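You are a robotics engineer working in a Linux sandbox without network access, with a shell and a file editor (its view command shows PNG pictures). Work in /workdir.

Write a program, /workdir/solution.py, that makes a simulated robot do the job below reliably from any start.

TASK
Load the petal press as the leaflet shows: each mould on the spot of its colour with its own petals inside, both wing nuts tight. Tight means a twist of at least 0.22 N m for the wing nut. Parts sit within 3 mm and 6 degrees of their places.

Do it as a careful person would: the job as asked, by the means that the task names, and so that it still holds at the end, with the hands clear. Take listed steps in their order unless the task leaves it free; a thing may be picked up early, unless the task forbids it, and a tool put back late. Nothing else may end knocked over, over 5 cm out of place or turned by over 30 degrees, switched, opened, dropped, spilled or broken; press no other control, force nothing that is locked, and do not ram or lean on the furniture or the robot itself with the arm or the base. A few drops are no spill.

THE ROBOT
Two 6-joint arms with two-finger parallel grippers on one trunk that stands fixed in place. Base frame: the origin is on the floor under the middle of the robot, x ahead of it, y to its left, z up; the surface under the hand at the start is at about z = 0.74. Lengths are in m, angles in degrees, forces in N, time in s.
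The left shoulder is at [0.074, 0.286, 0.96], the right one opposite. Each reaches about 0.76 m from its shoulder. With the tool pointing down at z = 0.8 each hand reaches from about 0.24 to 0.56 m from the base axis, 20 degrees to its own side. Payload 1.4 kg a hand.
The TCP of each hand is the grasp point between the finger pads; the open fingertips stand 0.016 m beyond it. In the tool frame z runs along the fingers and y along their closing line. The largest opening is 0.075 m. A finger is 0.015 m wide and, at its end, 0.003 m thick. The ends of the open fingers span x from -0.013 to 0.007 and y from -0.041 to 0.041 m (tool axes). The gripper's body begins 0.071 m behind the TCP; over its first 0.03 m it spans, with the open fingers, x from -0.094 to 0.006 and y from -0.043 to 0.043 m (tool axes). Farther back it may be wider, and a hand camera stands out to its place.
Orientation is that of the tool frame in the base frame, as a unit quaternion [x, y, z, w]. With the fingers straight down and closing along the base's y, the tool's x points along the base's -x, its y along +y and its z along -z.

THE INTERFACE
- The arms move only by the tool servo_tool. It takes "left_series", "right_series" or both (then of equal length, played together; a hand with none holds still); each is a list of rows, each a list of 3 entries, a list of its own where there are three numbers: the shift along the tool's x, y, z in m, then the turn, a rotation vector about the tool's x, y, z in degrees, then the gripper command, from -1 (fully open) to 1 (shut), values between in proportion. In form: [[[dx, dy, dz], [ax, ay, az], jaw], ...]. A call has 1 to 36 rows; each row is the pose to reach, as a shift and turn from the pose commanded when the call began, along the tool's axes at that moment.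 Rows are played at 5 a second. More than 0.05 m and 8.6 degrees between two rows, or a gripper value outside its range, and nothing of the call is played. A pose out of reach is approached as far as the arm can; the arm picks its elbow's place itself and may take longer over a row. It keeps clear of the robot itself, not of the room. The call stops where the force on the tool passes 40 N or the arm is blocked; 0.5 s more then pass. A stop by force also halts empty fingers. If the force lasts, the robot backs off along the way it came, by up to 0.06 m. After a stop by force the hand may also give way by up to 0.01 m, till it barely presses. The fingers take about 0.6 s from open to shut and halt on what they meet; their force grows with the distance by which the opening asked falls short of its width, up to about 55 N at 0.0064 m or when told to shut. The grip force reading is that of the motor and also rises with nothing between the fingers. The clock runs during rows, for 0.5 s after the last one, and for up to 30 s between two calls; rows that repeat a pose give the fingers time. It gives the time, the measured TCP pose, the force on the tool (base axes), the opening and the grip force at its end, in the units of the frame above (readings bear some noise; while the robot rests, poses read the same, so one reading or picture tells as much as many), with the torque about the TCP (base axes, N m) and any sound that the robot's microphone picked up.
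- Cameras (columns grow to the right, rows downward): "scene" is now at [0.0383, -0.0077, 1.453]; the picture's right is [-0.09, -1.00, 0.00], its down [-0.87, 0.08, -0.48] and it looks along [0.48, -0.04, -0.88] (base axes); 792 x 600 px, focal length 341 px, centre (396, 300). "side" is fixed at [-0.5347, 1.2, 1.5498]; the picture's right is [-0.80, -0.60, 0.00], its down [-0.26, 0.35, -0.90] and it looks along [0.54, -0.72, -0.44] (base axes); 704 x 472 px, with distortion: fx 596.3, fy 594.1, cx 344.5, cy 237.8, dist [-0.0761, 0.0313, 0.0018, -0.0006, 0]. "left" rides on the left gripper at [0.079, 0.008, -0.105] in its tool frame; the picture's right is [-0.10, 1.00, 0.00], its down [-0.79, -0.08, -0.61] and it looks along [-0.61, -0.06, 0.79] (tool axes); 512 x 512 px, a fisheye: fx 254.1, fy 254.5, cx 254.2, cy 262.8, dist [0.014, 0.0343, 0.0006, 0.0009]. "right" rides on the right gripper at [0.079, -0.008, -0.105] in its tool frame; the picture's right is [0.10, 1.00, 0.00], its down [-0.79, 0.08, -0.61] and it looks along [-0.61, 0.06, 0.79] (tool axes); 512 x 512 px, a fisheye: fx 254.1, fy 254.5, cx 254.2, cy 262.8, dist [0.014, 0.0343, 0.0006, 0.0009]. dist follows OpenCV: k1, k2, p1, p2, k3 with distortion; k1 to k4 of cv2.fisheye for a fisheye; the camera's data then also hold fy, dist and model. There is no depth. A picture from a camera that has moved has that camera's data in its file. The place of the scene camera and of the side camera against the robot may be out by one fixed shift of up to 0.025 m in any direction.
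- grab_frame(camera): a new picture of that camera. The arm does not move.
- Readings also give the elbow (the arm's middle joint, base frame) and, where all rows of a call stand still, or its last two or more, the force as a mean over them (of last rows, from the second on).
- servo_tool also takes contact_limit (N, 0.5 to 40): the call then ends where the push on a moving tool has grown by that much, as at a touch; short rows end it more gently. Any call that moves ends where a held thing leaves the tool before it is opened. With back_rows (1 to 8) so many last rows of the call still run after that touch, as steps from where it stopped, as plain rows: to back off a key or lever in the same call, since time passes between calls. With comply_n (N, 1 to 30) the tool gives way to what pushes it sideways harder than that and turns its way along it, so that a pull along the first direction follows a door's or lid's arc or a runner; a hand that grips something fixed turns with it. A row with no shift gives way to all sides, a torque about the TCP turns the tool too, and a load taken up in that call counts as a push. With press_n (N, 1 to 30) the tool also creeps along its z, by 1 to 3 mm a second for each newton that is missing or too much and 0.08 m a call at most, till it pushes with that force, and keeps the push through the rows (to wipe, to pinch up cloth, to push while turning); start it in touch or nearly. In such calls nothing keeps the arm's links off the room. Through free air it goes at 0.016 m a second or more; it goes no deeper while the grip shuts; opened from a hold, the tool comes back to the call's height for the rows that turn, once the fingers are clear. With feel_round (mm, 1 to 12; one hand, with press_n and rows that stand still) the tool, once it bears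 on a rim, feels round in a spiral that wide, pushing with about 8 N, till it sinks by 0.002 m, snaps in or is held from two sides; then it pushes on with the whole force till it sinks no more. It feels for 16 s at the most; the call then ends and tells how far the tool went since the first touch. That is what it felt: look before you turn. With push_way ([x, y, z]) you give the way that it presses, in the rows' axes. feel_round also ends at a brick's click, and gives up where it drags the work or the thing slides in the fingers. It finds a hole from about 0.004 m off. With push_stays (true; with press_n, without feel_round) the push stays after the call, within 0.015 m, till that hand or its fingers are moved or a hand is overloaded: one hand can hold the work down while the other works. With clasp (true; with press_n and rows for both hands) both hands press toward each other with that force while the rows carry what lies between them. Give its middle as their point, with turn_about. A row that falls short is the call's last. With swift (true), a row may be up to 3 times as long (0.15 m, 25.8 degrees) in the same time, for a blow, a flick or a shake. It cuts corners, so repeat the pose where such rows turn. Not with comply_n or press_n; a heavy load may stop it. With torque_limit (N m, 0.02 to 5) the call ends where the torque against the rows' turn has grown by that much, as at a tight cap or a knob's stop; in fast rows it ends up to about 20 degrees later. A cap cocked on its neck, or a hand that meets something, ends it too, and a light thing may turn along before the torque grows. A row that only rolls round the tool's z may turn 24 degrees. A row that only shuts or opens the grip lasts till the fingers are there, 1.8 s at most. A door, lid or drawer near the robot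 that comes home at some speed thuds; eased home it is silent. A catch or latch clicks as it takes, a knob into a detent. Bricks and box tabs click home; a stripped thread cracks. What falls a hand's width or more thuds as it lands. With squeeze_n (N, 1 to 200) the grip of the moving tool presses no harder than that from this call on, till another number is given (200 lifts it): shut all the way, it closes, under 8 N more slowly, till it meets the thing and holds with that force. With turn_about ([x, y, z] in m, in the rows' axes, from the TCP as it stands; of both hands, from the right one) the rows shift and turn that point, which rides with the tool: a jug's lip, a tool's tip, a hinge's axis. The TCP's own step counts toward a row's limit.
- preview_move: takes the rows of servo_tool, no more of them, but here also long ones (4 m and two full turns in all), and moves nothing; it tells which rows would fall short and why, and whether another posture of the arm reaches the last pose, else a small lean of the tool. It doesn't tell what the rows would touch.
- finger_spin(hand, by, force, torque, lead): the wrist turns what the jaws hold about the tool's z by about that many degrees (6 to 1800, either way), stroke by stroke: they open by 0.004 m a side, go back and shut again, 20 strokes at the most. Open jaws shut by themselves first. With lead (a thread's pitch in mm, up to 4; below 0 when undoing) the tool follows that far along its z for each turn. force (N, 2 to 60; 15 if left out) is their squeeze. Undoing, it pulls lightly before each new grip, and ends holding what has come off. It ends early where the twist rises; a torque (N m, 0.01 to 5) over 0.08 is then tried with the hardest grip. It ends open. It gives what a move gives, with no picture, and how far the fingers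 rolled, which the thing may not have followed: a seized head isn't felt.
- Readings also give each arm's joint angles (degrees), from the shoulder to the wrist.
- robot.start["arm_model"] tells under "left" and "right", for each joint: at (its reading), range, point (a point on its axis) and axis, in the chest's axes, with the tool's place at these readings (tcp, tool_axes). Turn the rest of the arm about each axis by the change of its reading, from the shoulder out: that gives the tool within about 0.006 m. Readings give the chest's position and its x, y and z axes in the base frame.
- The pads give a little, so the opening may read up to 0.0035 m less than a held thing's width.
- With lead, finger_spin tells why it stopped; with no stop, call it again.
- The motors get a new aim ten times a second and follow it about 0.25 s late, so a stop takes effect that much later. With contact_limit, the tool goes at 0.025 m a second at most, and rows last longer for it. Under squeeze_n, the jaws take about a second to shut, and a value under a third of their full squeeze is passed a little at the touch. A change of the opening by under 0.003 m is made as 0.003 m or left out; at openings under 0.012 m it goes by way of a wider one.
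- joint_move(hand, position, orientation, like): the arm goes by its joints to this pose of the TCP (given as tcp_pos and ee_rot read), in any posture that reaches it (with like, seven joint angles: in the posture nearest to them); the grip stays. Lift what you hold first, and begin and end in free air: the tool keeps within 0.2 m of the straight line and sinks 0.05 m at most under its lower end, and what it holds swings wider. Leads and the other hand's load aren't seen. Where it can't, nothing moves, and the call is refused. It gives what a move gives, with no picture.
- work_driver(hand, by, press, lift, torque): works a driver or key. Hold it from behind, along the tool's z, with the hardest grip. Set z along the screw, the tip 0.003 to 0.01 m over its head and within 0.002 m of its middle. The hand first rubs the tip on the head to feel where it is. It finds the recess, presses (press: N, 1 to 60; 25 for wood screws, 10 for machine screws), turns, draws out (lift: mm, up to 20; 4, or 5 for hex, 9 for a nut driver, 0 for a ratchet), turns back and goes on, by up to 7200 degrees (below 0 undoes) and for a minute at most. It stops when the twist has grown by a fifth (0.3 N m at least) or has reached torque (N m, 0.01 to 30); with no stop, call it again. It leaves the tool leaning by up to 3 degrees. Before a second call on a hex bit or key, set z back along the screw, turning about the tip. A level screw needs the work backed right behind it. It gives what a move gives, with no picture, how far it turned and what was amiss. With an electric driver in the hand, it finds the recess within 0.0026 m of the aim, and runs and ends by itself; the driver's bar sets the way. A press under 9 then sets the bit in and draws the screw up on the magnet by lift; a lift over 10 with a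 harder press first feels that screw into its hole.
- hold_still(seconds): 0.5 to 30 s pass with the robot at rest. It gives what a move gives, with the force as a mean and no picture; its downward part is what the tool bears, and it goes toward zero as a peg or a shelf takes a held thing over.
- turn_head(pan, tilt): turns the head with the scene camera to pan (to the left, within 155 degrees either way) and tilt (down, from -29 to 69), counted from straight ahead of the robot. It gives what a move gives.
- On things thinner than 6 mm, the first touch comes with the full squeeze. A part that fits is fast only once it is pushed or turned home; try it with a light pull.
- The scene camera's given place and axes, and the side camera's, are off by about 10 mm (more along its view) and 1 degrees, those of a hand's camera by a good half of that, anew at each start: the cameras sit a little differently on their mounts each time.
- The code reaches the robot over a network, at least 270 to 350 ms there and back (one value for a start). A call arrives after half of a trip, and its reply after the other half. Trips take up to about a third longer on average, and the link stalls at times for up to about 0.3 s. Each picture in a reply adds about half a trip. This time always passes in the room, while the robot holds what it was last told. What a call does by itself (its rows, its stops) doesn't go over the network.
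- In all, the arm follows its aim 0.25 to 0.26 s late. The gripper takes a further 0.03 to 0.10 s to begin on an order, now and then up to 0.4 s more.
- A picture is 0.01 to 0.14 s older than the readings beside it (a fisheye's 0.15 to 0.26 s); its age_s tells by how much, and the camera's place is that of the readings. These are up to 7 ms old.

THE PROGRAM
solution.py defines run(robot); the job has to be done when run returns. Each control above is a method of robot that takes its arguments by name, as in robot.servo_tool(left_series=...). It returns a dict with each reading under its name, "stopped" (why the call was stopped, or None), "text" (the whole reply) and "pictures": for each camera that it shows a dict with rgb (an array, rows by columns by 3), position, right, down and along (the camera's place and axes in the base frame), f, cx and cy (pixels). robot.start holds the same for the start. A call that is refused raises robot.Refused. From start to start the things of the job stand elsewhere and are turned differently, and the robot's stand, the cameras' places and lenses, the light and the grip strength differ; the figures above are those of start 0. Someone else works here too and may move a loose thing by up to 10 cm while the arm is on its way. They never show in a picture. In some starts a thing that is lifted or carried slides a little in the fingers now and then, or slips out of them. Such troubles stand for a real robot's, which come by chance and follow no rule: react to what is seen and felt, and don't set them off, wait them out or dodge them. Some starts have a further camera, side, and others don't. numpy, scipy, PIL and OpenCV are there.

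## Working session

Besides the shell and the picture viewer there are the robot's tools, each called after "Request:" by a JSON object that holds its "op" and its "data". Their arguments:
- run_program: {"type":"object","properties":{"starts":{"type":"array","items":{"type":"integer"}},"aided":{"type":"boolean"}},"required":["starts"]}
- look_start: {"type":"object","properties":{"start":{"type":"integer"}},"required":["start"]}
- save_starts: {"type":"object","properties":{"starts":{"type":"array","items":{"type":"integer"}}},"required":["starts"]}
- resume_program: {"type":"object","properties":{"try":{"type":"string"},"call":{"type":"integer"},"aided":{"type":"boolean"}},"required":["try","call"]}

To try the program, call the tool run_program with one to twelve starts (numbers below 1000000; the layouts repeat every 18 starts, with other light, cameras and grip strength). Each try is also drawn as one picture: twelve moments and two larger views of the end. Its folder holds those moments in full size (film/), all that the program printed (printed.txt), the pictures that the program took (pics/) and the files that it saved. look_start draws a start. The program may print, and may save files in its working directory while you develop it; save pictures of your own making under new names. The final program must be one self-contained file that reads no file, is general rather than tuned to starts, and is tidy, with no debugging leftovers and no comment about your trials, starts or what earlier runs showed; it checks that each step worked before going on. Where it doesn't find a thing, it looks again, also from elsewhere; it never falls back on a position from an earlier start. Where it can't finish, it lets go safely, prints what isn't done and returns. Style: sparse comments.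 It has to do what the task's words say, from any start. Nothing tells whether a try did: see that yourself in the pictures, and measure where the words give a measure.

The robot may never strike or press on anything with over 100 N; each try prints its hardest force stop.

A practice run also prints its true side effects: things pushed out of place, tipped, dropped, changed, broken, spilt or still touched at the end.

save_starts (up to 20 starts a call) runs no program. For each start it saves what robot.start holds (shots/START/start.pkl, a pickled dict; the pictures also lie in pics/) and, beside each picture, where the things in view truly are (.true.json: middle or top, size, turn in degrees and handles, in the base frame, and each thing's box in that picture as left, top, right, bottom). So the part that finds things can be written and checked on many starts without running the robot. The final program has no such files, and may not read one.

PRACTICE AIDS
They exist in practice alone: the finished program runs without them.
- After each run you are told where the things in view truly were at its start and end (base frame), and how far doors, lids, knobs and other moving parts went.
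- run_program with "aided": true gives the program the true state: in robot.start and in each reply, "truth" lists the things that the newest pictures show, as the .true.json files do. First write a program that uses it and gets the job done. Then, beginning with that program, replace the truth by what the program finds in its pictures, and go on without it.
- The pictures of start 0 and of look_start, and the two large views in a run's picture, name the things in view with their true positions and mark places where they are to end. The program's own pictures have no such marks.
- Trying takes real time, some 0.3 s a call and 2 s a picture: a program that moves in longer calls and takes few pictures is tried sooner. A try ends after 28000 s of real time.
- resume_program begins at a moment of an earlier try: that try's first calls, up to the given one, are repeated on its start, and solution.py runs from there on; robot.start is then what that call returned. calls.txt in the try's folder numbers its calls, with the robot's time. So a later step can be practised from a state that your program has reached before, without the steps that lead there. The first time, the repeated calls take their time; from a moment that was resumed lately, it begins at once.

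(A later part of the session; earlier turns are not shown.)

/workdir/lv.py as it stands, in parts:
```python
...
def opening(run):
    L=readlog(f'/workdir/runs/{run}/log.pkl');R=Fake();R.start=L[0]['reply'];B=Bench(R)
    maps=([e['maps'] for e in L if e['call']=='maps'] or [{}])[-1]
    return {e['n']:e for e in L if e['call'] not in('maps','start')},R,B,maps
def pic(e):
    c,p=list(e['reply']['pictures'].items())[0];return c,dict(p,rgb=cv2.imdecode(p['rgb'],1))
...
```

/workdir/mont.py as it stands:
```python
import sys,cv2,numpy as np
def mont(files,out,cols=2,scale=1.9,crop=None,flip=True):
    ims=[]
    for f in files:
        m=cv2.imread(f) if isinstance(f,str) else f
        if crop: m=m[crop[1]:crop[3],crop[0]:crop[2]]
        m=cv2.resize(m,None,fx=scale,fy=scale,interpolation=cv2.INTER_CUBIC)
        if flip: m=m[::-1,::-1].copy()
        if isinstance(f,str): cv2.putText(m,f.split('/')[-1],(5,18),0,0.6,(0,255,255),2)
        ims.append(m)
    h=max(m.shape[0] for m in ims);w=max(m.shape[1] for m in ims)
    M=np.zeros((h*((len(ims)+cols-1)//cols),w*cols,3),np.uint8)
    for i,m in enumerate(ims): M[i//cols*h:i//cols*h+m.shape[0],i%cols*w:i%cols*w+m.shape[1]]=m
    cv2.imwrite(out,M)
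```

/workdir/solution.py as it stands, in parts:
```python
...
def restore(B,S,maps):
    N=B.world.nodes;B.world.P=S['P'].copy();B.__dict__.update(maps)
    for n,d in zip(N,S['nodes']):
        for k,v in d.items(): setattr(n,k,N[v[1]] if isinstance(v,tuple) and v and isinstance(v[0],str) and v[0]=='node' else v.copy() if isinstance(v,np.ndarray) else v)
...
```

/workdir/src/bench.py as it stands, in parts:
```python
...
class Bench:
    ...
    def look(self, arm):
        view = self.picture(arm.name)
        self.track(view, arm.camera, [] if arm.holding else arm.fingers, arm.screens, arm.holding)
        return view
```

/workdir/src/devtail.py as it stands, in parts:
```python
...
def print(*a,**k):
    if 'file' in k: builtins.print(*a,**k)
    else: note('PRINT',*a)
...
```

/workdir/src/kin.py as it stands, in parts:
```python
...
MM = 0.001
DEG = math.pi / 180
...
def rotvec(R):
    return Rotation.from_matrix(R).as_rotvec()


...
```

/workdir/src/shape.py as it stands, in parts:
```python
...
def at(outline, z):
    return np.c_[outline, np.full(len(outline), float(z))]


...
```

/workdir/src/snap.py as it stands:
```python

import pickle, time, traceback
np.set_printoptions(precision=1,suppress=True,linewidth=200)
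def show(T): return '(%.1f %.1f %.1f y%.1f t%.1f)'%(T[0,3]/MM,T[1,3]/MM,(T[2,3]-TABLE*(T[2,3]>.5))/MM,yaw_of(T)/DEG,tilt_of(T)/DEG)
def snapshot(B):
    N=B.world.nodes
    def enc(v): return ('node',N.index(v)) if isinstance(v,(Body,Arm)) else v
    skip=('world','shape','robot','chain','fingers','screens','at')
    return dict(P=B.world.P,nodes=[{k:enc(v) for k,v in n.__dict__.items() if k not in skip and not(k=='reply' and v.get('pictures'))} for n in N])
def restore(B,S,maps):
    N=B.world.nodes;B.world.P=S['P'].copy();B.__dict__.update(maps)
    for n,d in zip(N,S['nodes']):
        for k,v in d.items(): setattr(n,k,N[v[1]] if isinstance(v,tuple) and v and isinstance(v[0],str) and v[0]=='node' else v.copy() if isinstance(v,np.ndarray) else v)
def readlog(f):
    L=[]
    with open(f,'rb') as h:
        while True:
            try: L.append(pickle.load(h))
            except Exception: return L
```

View /workdir/a.png

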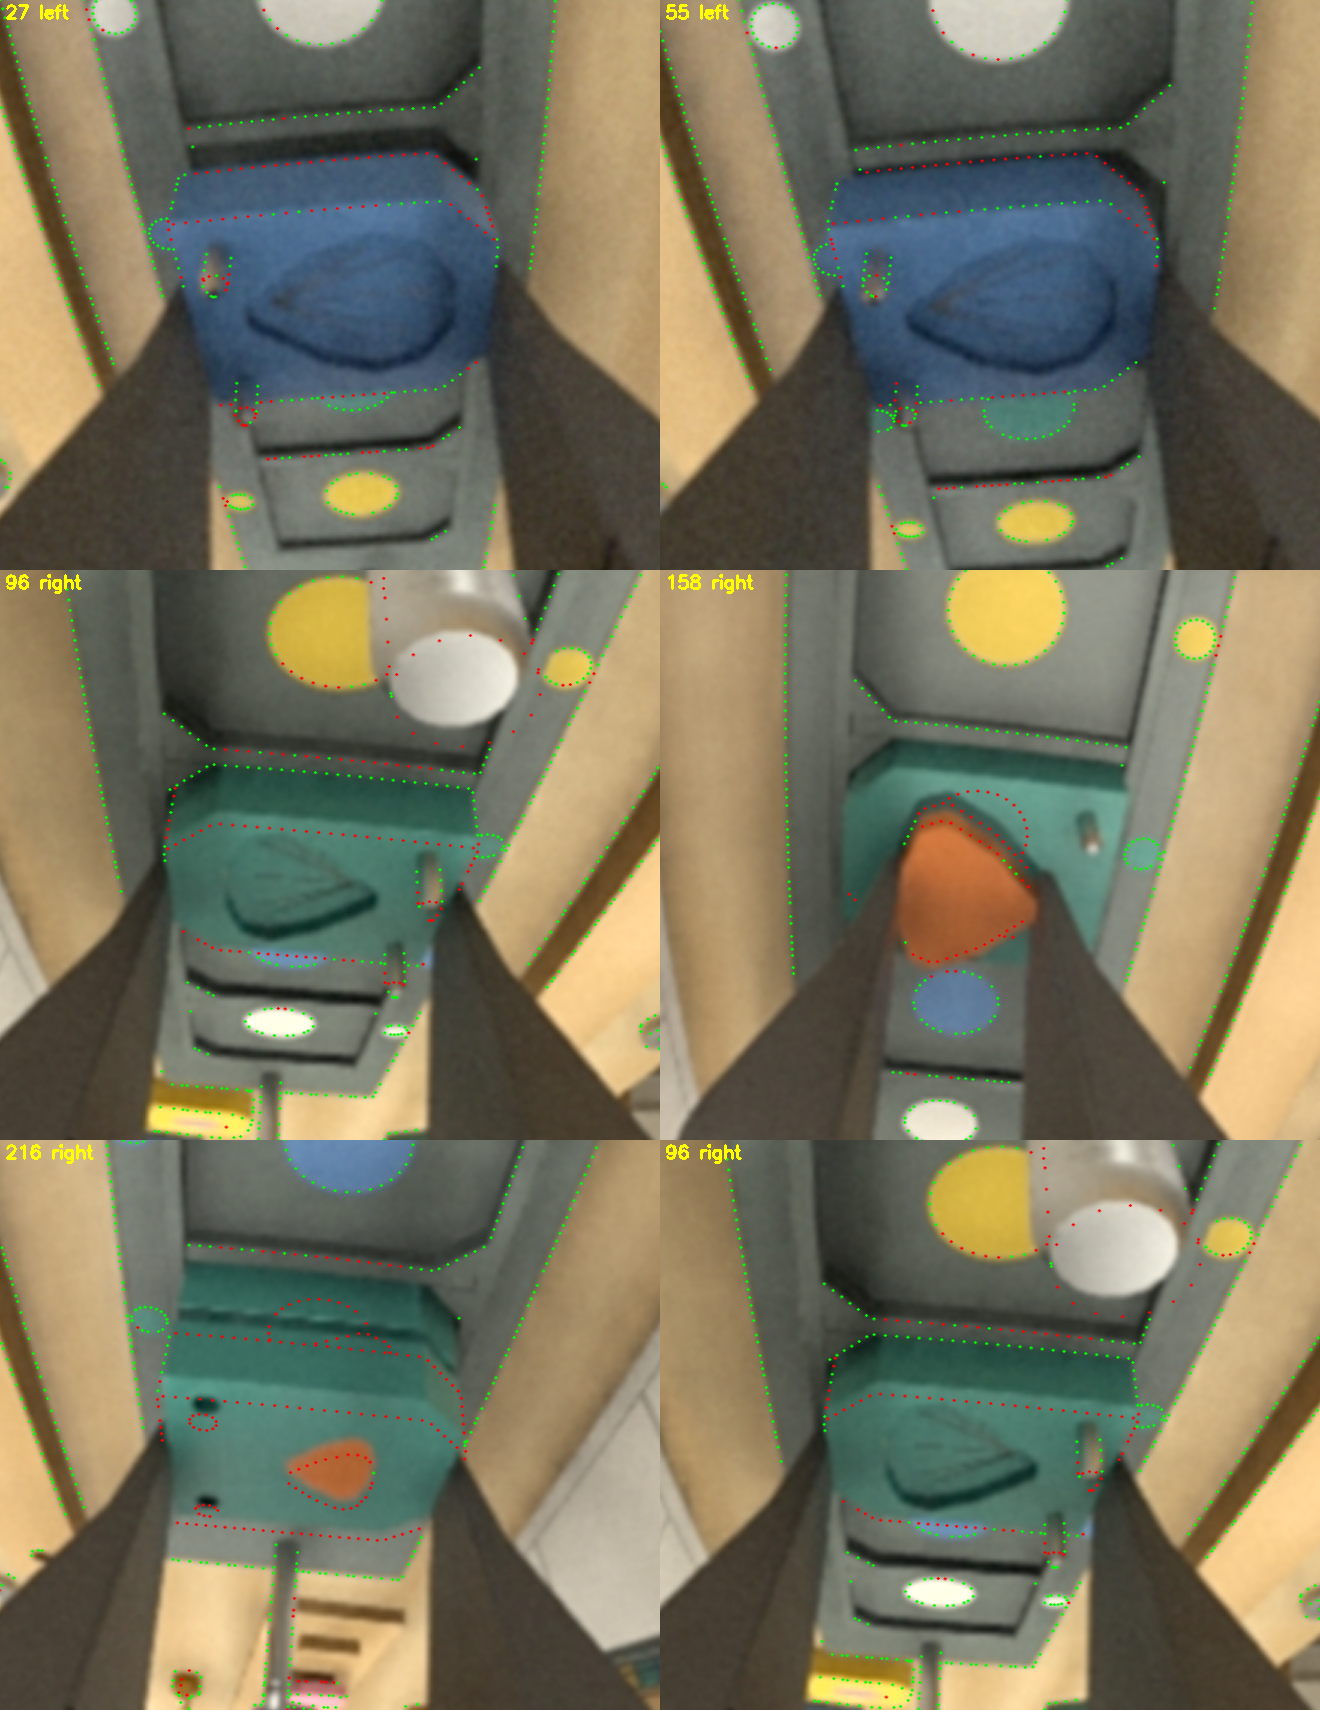

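```bash
cd /workdir && cat > an22.py <<'E'
from lv import *
import dev,collections
dev.note=lambda *a:None
for run in sys.argv[1:]:
    L,R,B,maps=opening(run)
    for n,e in L.items():
        if e['call']!='grab_frame' or n<18 or 'state' not in e: continue
        c,p=pic(e)
        if c=='scene': continue
        restore(B,pickle.loads(e['state']),maps);a=B.arms[c=='right'];R.pic=p;b=a.holding
        if not b: continue
        for o in B.lowers: o.known=True
        T0=b.local.copy();Rl=T0[:3,:3]
        for ax,s in(((1,0,0),2.5*MM),((0,0,1),2.5*MM)):
            v=Rl.T@ax*s;B.world.P[np.ix_(b.at[:3],b.at[:3])]+=np.outer(v,v)
        v=Rl.T@(0,1,0)*3*DEG;B.world.P[np.ix_(b.at[3:],b.at[3:])]+=np.outer(v,v)
        B.look(a)
        print(n,b.name,b.local[:3,3]/MM,(b.local-T0)[:3,3]/MM,rotvec(b.local[:3,:3]@Rl.T)/DEG,round(b.support,2),a.width/MM)
E
python an22.py 008_start5; python an22.py 008_start0 | awk 'NR%3==0'
```

```text
27 teal lower mould [-1.2 -0.2 22.9] [-0.2 -0.2  0.2] [ 0.6 -0.5  0. ] 0.91 53.6
29 teal lower mould [-1.4 -0.2 23. ] [-0.4 -0.1  0.4] [ 0.3 -0.5  0.1] 0.89 53.6
62 teal lower mould [ 5.6  0.3 25.6] [-0.4  0.3  0.5] [ 0.2 -0.4  0.1] 0.59 53.199999999999996
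64 teal lower mould [ 8.3  0.2 23.5] [ 2.4 -0.  -1.7] [ 0.  -5.2  0.1] 0.59 53.199999999999996
72 teal lower mould [ 5.5  0.2 25.5] [-0.2 -0.   0.2] [-0.1  0.1 -0.1] 0.69 53.199999999999996
80 teal lower mould [ 5.5  0.2 25.6] [-0.2  0.   0.3] [-0.1 -0.  -0. ] 0.69 53.199999999999996
88 teal lower mould [ 6.   0.2 26.8] [ 0.3 -0.   1.5] [-0.  -2.3  0. ] 0.65 53.199999999999996
90 teal lower mould [ 5.8  0.2 26.9] [0.1 0.  1.7] [-0.1 -2.4 -0. ] 0.65 53.199999999999996
92 teal lower mould [ 6.1  0.2 26.6] [ 0.4 -0.   1.4] [-0.  -2.3  0. ] 0.67 53.199999999999996
94 teal lower mould [ 6.   0.2 26.7] [ 0.3 -0.   1.4] [-0.  -2.3 -0. ] 0.66 53.199999999999996
96 teal lower mould [ 6.   0.2 26.7] [ 0.3 -0.   1.4] [-0.  -2.4  0. ] 0.67 53.199999999999996
98 teal lower mould [ 6.   0.2 26.8] [ 0.3 -0.   1.5] [-0.  -2.1 -0. ] 0.64 53.199999999999996
100 teal lower mould [ 6.   0.2 26.7] [0.3 0.  1.5] [-0.1 -2.3 -0. ] 0.68 53.199999999999996
102 teal lower mould [ 6.2  0.2 26.5] [0.5 0.  1.3] [-0.1 -2.2 -0. ] 0.66 53.199999999999996
117 orange petals [-1.1  0.  21.5] [1.  0.  1.1] [-0.   0.6  0. ] 0.96 26.599999999999998
119 orange petals [-1.5 -0.1 21.9] [-0.4  0.   1.1] [ 0.1  0.  -0. ] 1.0 26.599999999999998
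121 orange petals [-1.4 -0.1 21.5] [-0.3  0.   0.6] [ 0.  -0.5  0.1] 1.0 26.599999999999998
123 orange petals [-1.6 -0.2 21.3] [-0.5  0.   0.3] [ 0.2 -1.6 -0.2] 0.98 26.599999999999998
125 orange petals [-0.7 -0.1 20. ] [ 0.5  0.1 -1.1] [-0.2 -0.5  0. ] 0.94 26.599999999999998
127 orange petals [-1.6 -0.  20.4] [-0.3  0.  -0.6] [-0.1 -2.1 -0. ] 0.95 26.599999999999998
129 orange petals [-2.  -0.  20.8] [-0.7  0.  -0.2] [-0.  -2.1  0. ] 0.98 26.599999999999998
131 orange petals [-1.6  0.  20.4] [-0.2  0.  -0.5] [-0.2 -0.9  0. ] 1.0 26.599999999999998
133 orange petals [-2.   0.  20.9] [-0.6  0.  -0.1] [-0.1 -1.   0. ] 1.0 26.599999999999998
134 orange petals [-2.   0.  20.9] [-0.6 -0.   0. ] [-0.  -0.9 -0. ] 1.0 26.599999999999998
136 orange petals [-1.9  0.  20.7] [-0.4  0.  -0.2] [-0.  -0.6 -0. ] 0.98 26.599999999999998
137 orange petals [-1.9  0.  20.6] [-0.4  0.  -0.3] [-0.  -0.6 -0. ] 1.0 26.599999999999998
139 orange petals [-1.8  0.  19.9] [-0.2  0.  -1. ] [-0.1 -1.2  0.1] 1.0 26.599999999999998
140 orange petals [-1.8  0.  19.9] [-0.2  0.  -1. ] [-0.  -1.3  0. ] 0.97 26.599999999999998
142 orange petals [-2.2  0.1 20.3] [-0.6 -0.  -0.6] [ 0.  -0.9  0. ] 1.0 26.599999999999998
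143 orange petals [-2.2  0.1 20.3] [-0.5  0.  -0.6] [-0.  -0.9  0. ] 1.0 26.599999999999998
145 orange petals [-2.1  0.1 19.9] [-0.4  0.  -1.1] [-0.  -1.5  0.1] 0.97 26.599999999999998
146 orange petals [-2.   0.1 19.8] [-0.4  0.  -1.1] [-0.  -1.5  0.1] 0.97 26.599999999999998
148 orange petals [-2.3  0.1 20. ] [-0.6  0.  -1. ] [-0.  -1.4  0. ] 1.0 26.599999999999998
149 orange petals [-2.2  0.1 20. ] [-0.6  0.  -1. ] [ 0.  -1.3  0. ] 1.0 26.599999999999998
151 orange petals [-2.3  0.1 19.9] [-0.7  0.  -1. ] [ 0.  -0.8  0. ] 1.0 26.599999999999998
152 orange petals [-2.2  0.1 19.8] [-0.6  0.  -1.1] [ 0.  -0.8  0. ] 1.0 26.599999999999998
154 orange petals [-1.8  0.1 19.3] [-0.2 -0.  -1.6] [-0.  -1.2  0.1] 1.0 26.599999999999998
155 orange petals [-1.9  0.  19.5] [-0.3 -0.  -1.4] [-0.  -1.1  0.1] 1.0 26.599999999999998
157 orange petals [-2.5  0.1 20. ] [-0.9  0.  -1. ] [ 0.  -1.1  0. ] 1.0 26.599999999999998
158 orange petals [-2.5  0.1 19.9] [-0.9  0.  -1. ] [ 0.  -1.2  0. ] 1.0 26.599999999999998
160 orange petals [-2.3  0.1 19.4] [-0.6  0.  -1.5] [ 0.  -2.6  0.1] 1.0 26.599999999999998
161 orange petals [-2.3  0.1 19.4] [-0.6  0.  -1.5] [ 0.1 -2.7  0.1] 0.97 26.599999999999998
163 orange petals [-2.5  0.1 19.7] [-0.9  0.  -1.2] [ 0.  -1.2  0.1] 1.0 26.599999999999998
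164 orange petals [-2.5  0.1 19.8] [-0.9  0.  -1.2] [ 0.  -1.1  0.1] 1.0 26.599999999999998
165 orange petals [-2.5  0.1 19.7] [-0.9  0.  -1.2] [ 0.  -1.1  0. ] 1.0 26.599999999999998
178 teal lid [ 4.8  0.1 21.6] [1.3 0.1 1. ] [ 0.3 -0.9  0.2] 0.78 53.199999999999996
180 teal lid [ 5.1  0.2 21.6] [0.2 0.  0.5] [-0.1  1.1 -0.1] 0.74 53.199999999999996
188 teal lid [ 5.   0.2 21.7] [0.1 0.  0.5] [-0.1  0.7 -0. ] 0.7 53.199999999999996
196 teal lid [ 5.1  0.2 21.6] [ 0.2 -0.   0.2] [0.1 0.6 0. ] 0.65 53.199999999999996
204 teal lid [ 7.2  0.2 19. ] [ 2.2 -0.  -2.4] [0.2 1.3 0.1] 0.56 53.199999999999996
212 teal lid [ 7.7  0.1 21.7] [ 2.7 -0.   0.2] [ 0.3 -2.   0.1] 0.61 52.8
214 teal lid [ 5.4  0.2 24.6] [ 0.5 -0.   3.1] [ 0.  -2.9  0. ] 0.72 52.8
216 teal lid [ 6.4  0.2 23.3] [ 1.5 -0.   1.8] [ 0.1 -2.4  0.1] 0.66 52.8
218 teal lid [ 7.8  0.1 21.6] [ 2.9 -0.1  0.1] [ 0.3 -1.9  0.2] 0.59 52.8
229 sleeve 1 [-1.7  0.3 38.2] [-1.7  0.3  2. ] [ 0.  -0.4 -0. ] 0.95 15.699999999999998
231 sleeve 1 [-1.6  0.3 37.9] [-1.3  0.   1.7] [ 0.1 -0.1  0. ] 0.91 15.699999999999998
239 sleeve 1 [-1.5  0.3 37.9] [-1.   0.   1.5] [0.  0.3 0. ] 0.8 15.699999999999998
247 sleeve 1 [-1.7  0.3 38.1] [-1.1 -0.   1.7] [0.1 0.2 0. ] 0.91 15.699999999999998
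249 sleeve 1 [-1.4  0.3 37.9] [-0.7  0.   1.4] [ 0.   0.6 -0. ] 0.89 15.699999999999998
251 sleeve 1 [-0.7  0.3 36.6] [ 0. -0.  0.] [ 0.  0. -0.] 0.19 15.699999999999998
37 blue lower mould [ 2.6  0.1 22.8] [ 0.5  0.1 -0.4] [0.2 0.2 0.2] 0.61 53.5
55 blue lower mould [ 3.9 -0.  20.8] [ 1.7  0.  -2.3] [0.3 1.8 0.1] 0.66 53.699999999999996
61 blue lower mould [ 2.1 -0.  22.5] [ 0.   0.  -0.6] [-0.1  0.7 -0.2] 0.64 53.699999999999996
77 red petals [ 1.9  0.1 19. ] [0.  0.  0.4] [-0.1  0.2 -0.2] 0.99 30.099999999999998
83 red petals [ 1.9  0.2 18.9] [0.1 0.  0.2] [-0.1 -0.  -0. ] 0.99 30.099999999999998
89 red petals [ 1.6  0.2 19.2] [-0.1  0.   0.5] [-0.1 -0.1  0.1] 0.99 30.099999999999998
94 red petals [ 1.5  0.2 19.3] [-0.2  0.   0.5] [-0.  -0.1 -0. ] 0.99 30.099999999999998
98 red petals [ 1.5  0.2 19.3] [-0.2  0.   0.4] [-0.  -0.2  0. ] 1.0 30.099999999999998
103 red petals [ 1.4  0.2 19.4] [-0.2 -0.   0.5] [ 0.  -0.3  0.1] 1.0 30.099999999999998
107 red petals [ 1.5  0.2 19.3] [-0.1 -0.   0.4] [ 0.  -0.2  0. ] 0.96 30.099999999999998
112 red petals [ 1.4  0.2 19.4] [-0.2  0.   0.5] [ 0.  -0.1 -0. ] 0.99 30.099999999999998
116 red petals [ 1.3  0.2 19.5] [-0.3 -0.   0.6] [ 0.  -0.2  0. ] 1.0 30.099999999999998
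121 red petals [ 1.6  0.2 19.2] [ 0.1 -0.   0.3] [0.  0.1 0. ] 1.0 30.099999999999998
135 blue lid [ 0.4  0.  20.7] [ 0.   0.  -0.2] [-0.2 -0.3  0.3] 0.67 53.199999999999996
153 blue lid [ 0.5  0.  19.7] [ 0.1 -0.  -1. ] [ 0.2  0.  -0.1] 0.69 53.199999999999996
171 blue lid [ 0.6 -0.  19.3] [ 0.2 -0.  -1. ] [ 0.1 -0.6 -0. ] 0.72 53.199999999999996
191 sleeve 1 [-2.5  0.3 37. ] [-1.   0.1  1.3] [-0. -0. -0.] 0.94 15.6
209 sleeve 1 [-3.6  0.4 37. ] [-1.7  0.   1.2] [ 0.  -1.2  0. ] 0.98 15.6
215 sleeve 1 [-3.6  0.4 37. ] [-1.3  0.   1. ] [ 0.  -0.7  0. ] 0.93 15.6
```

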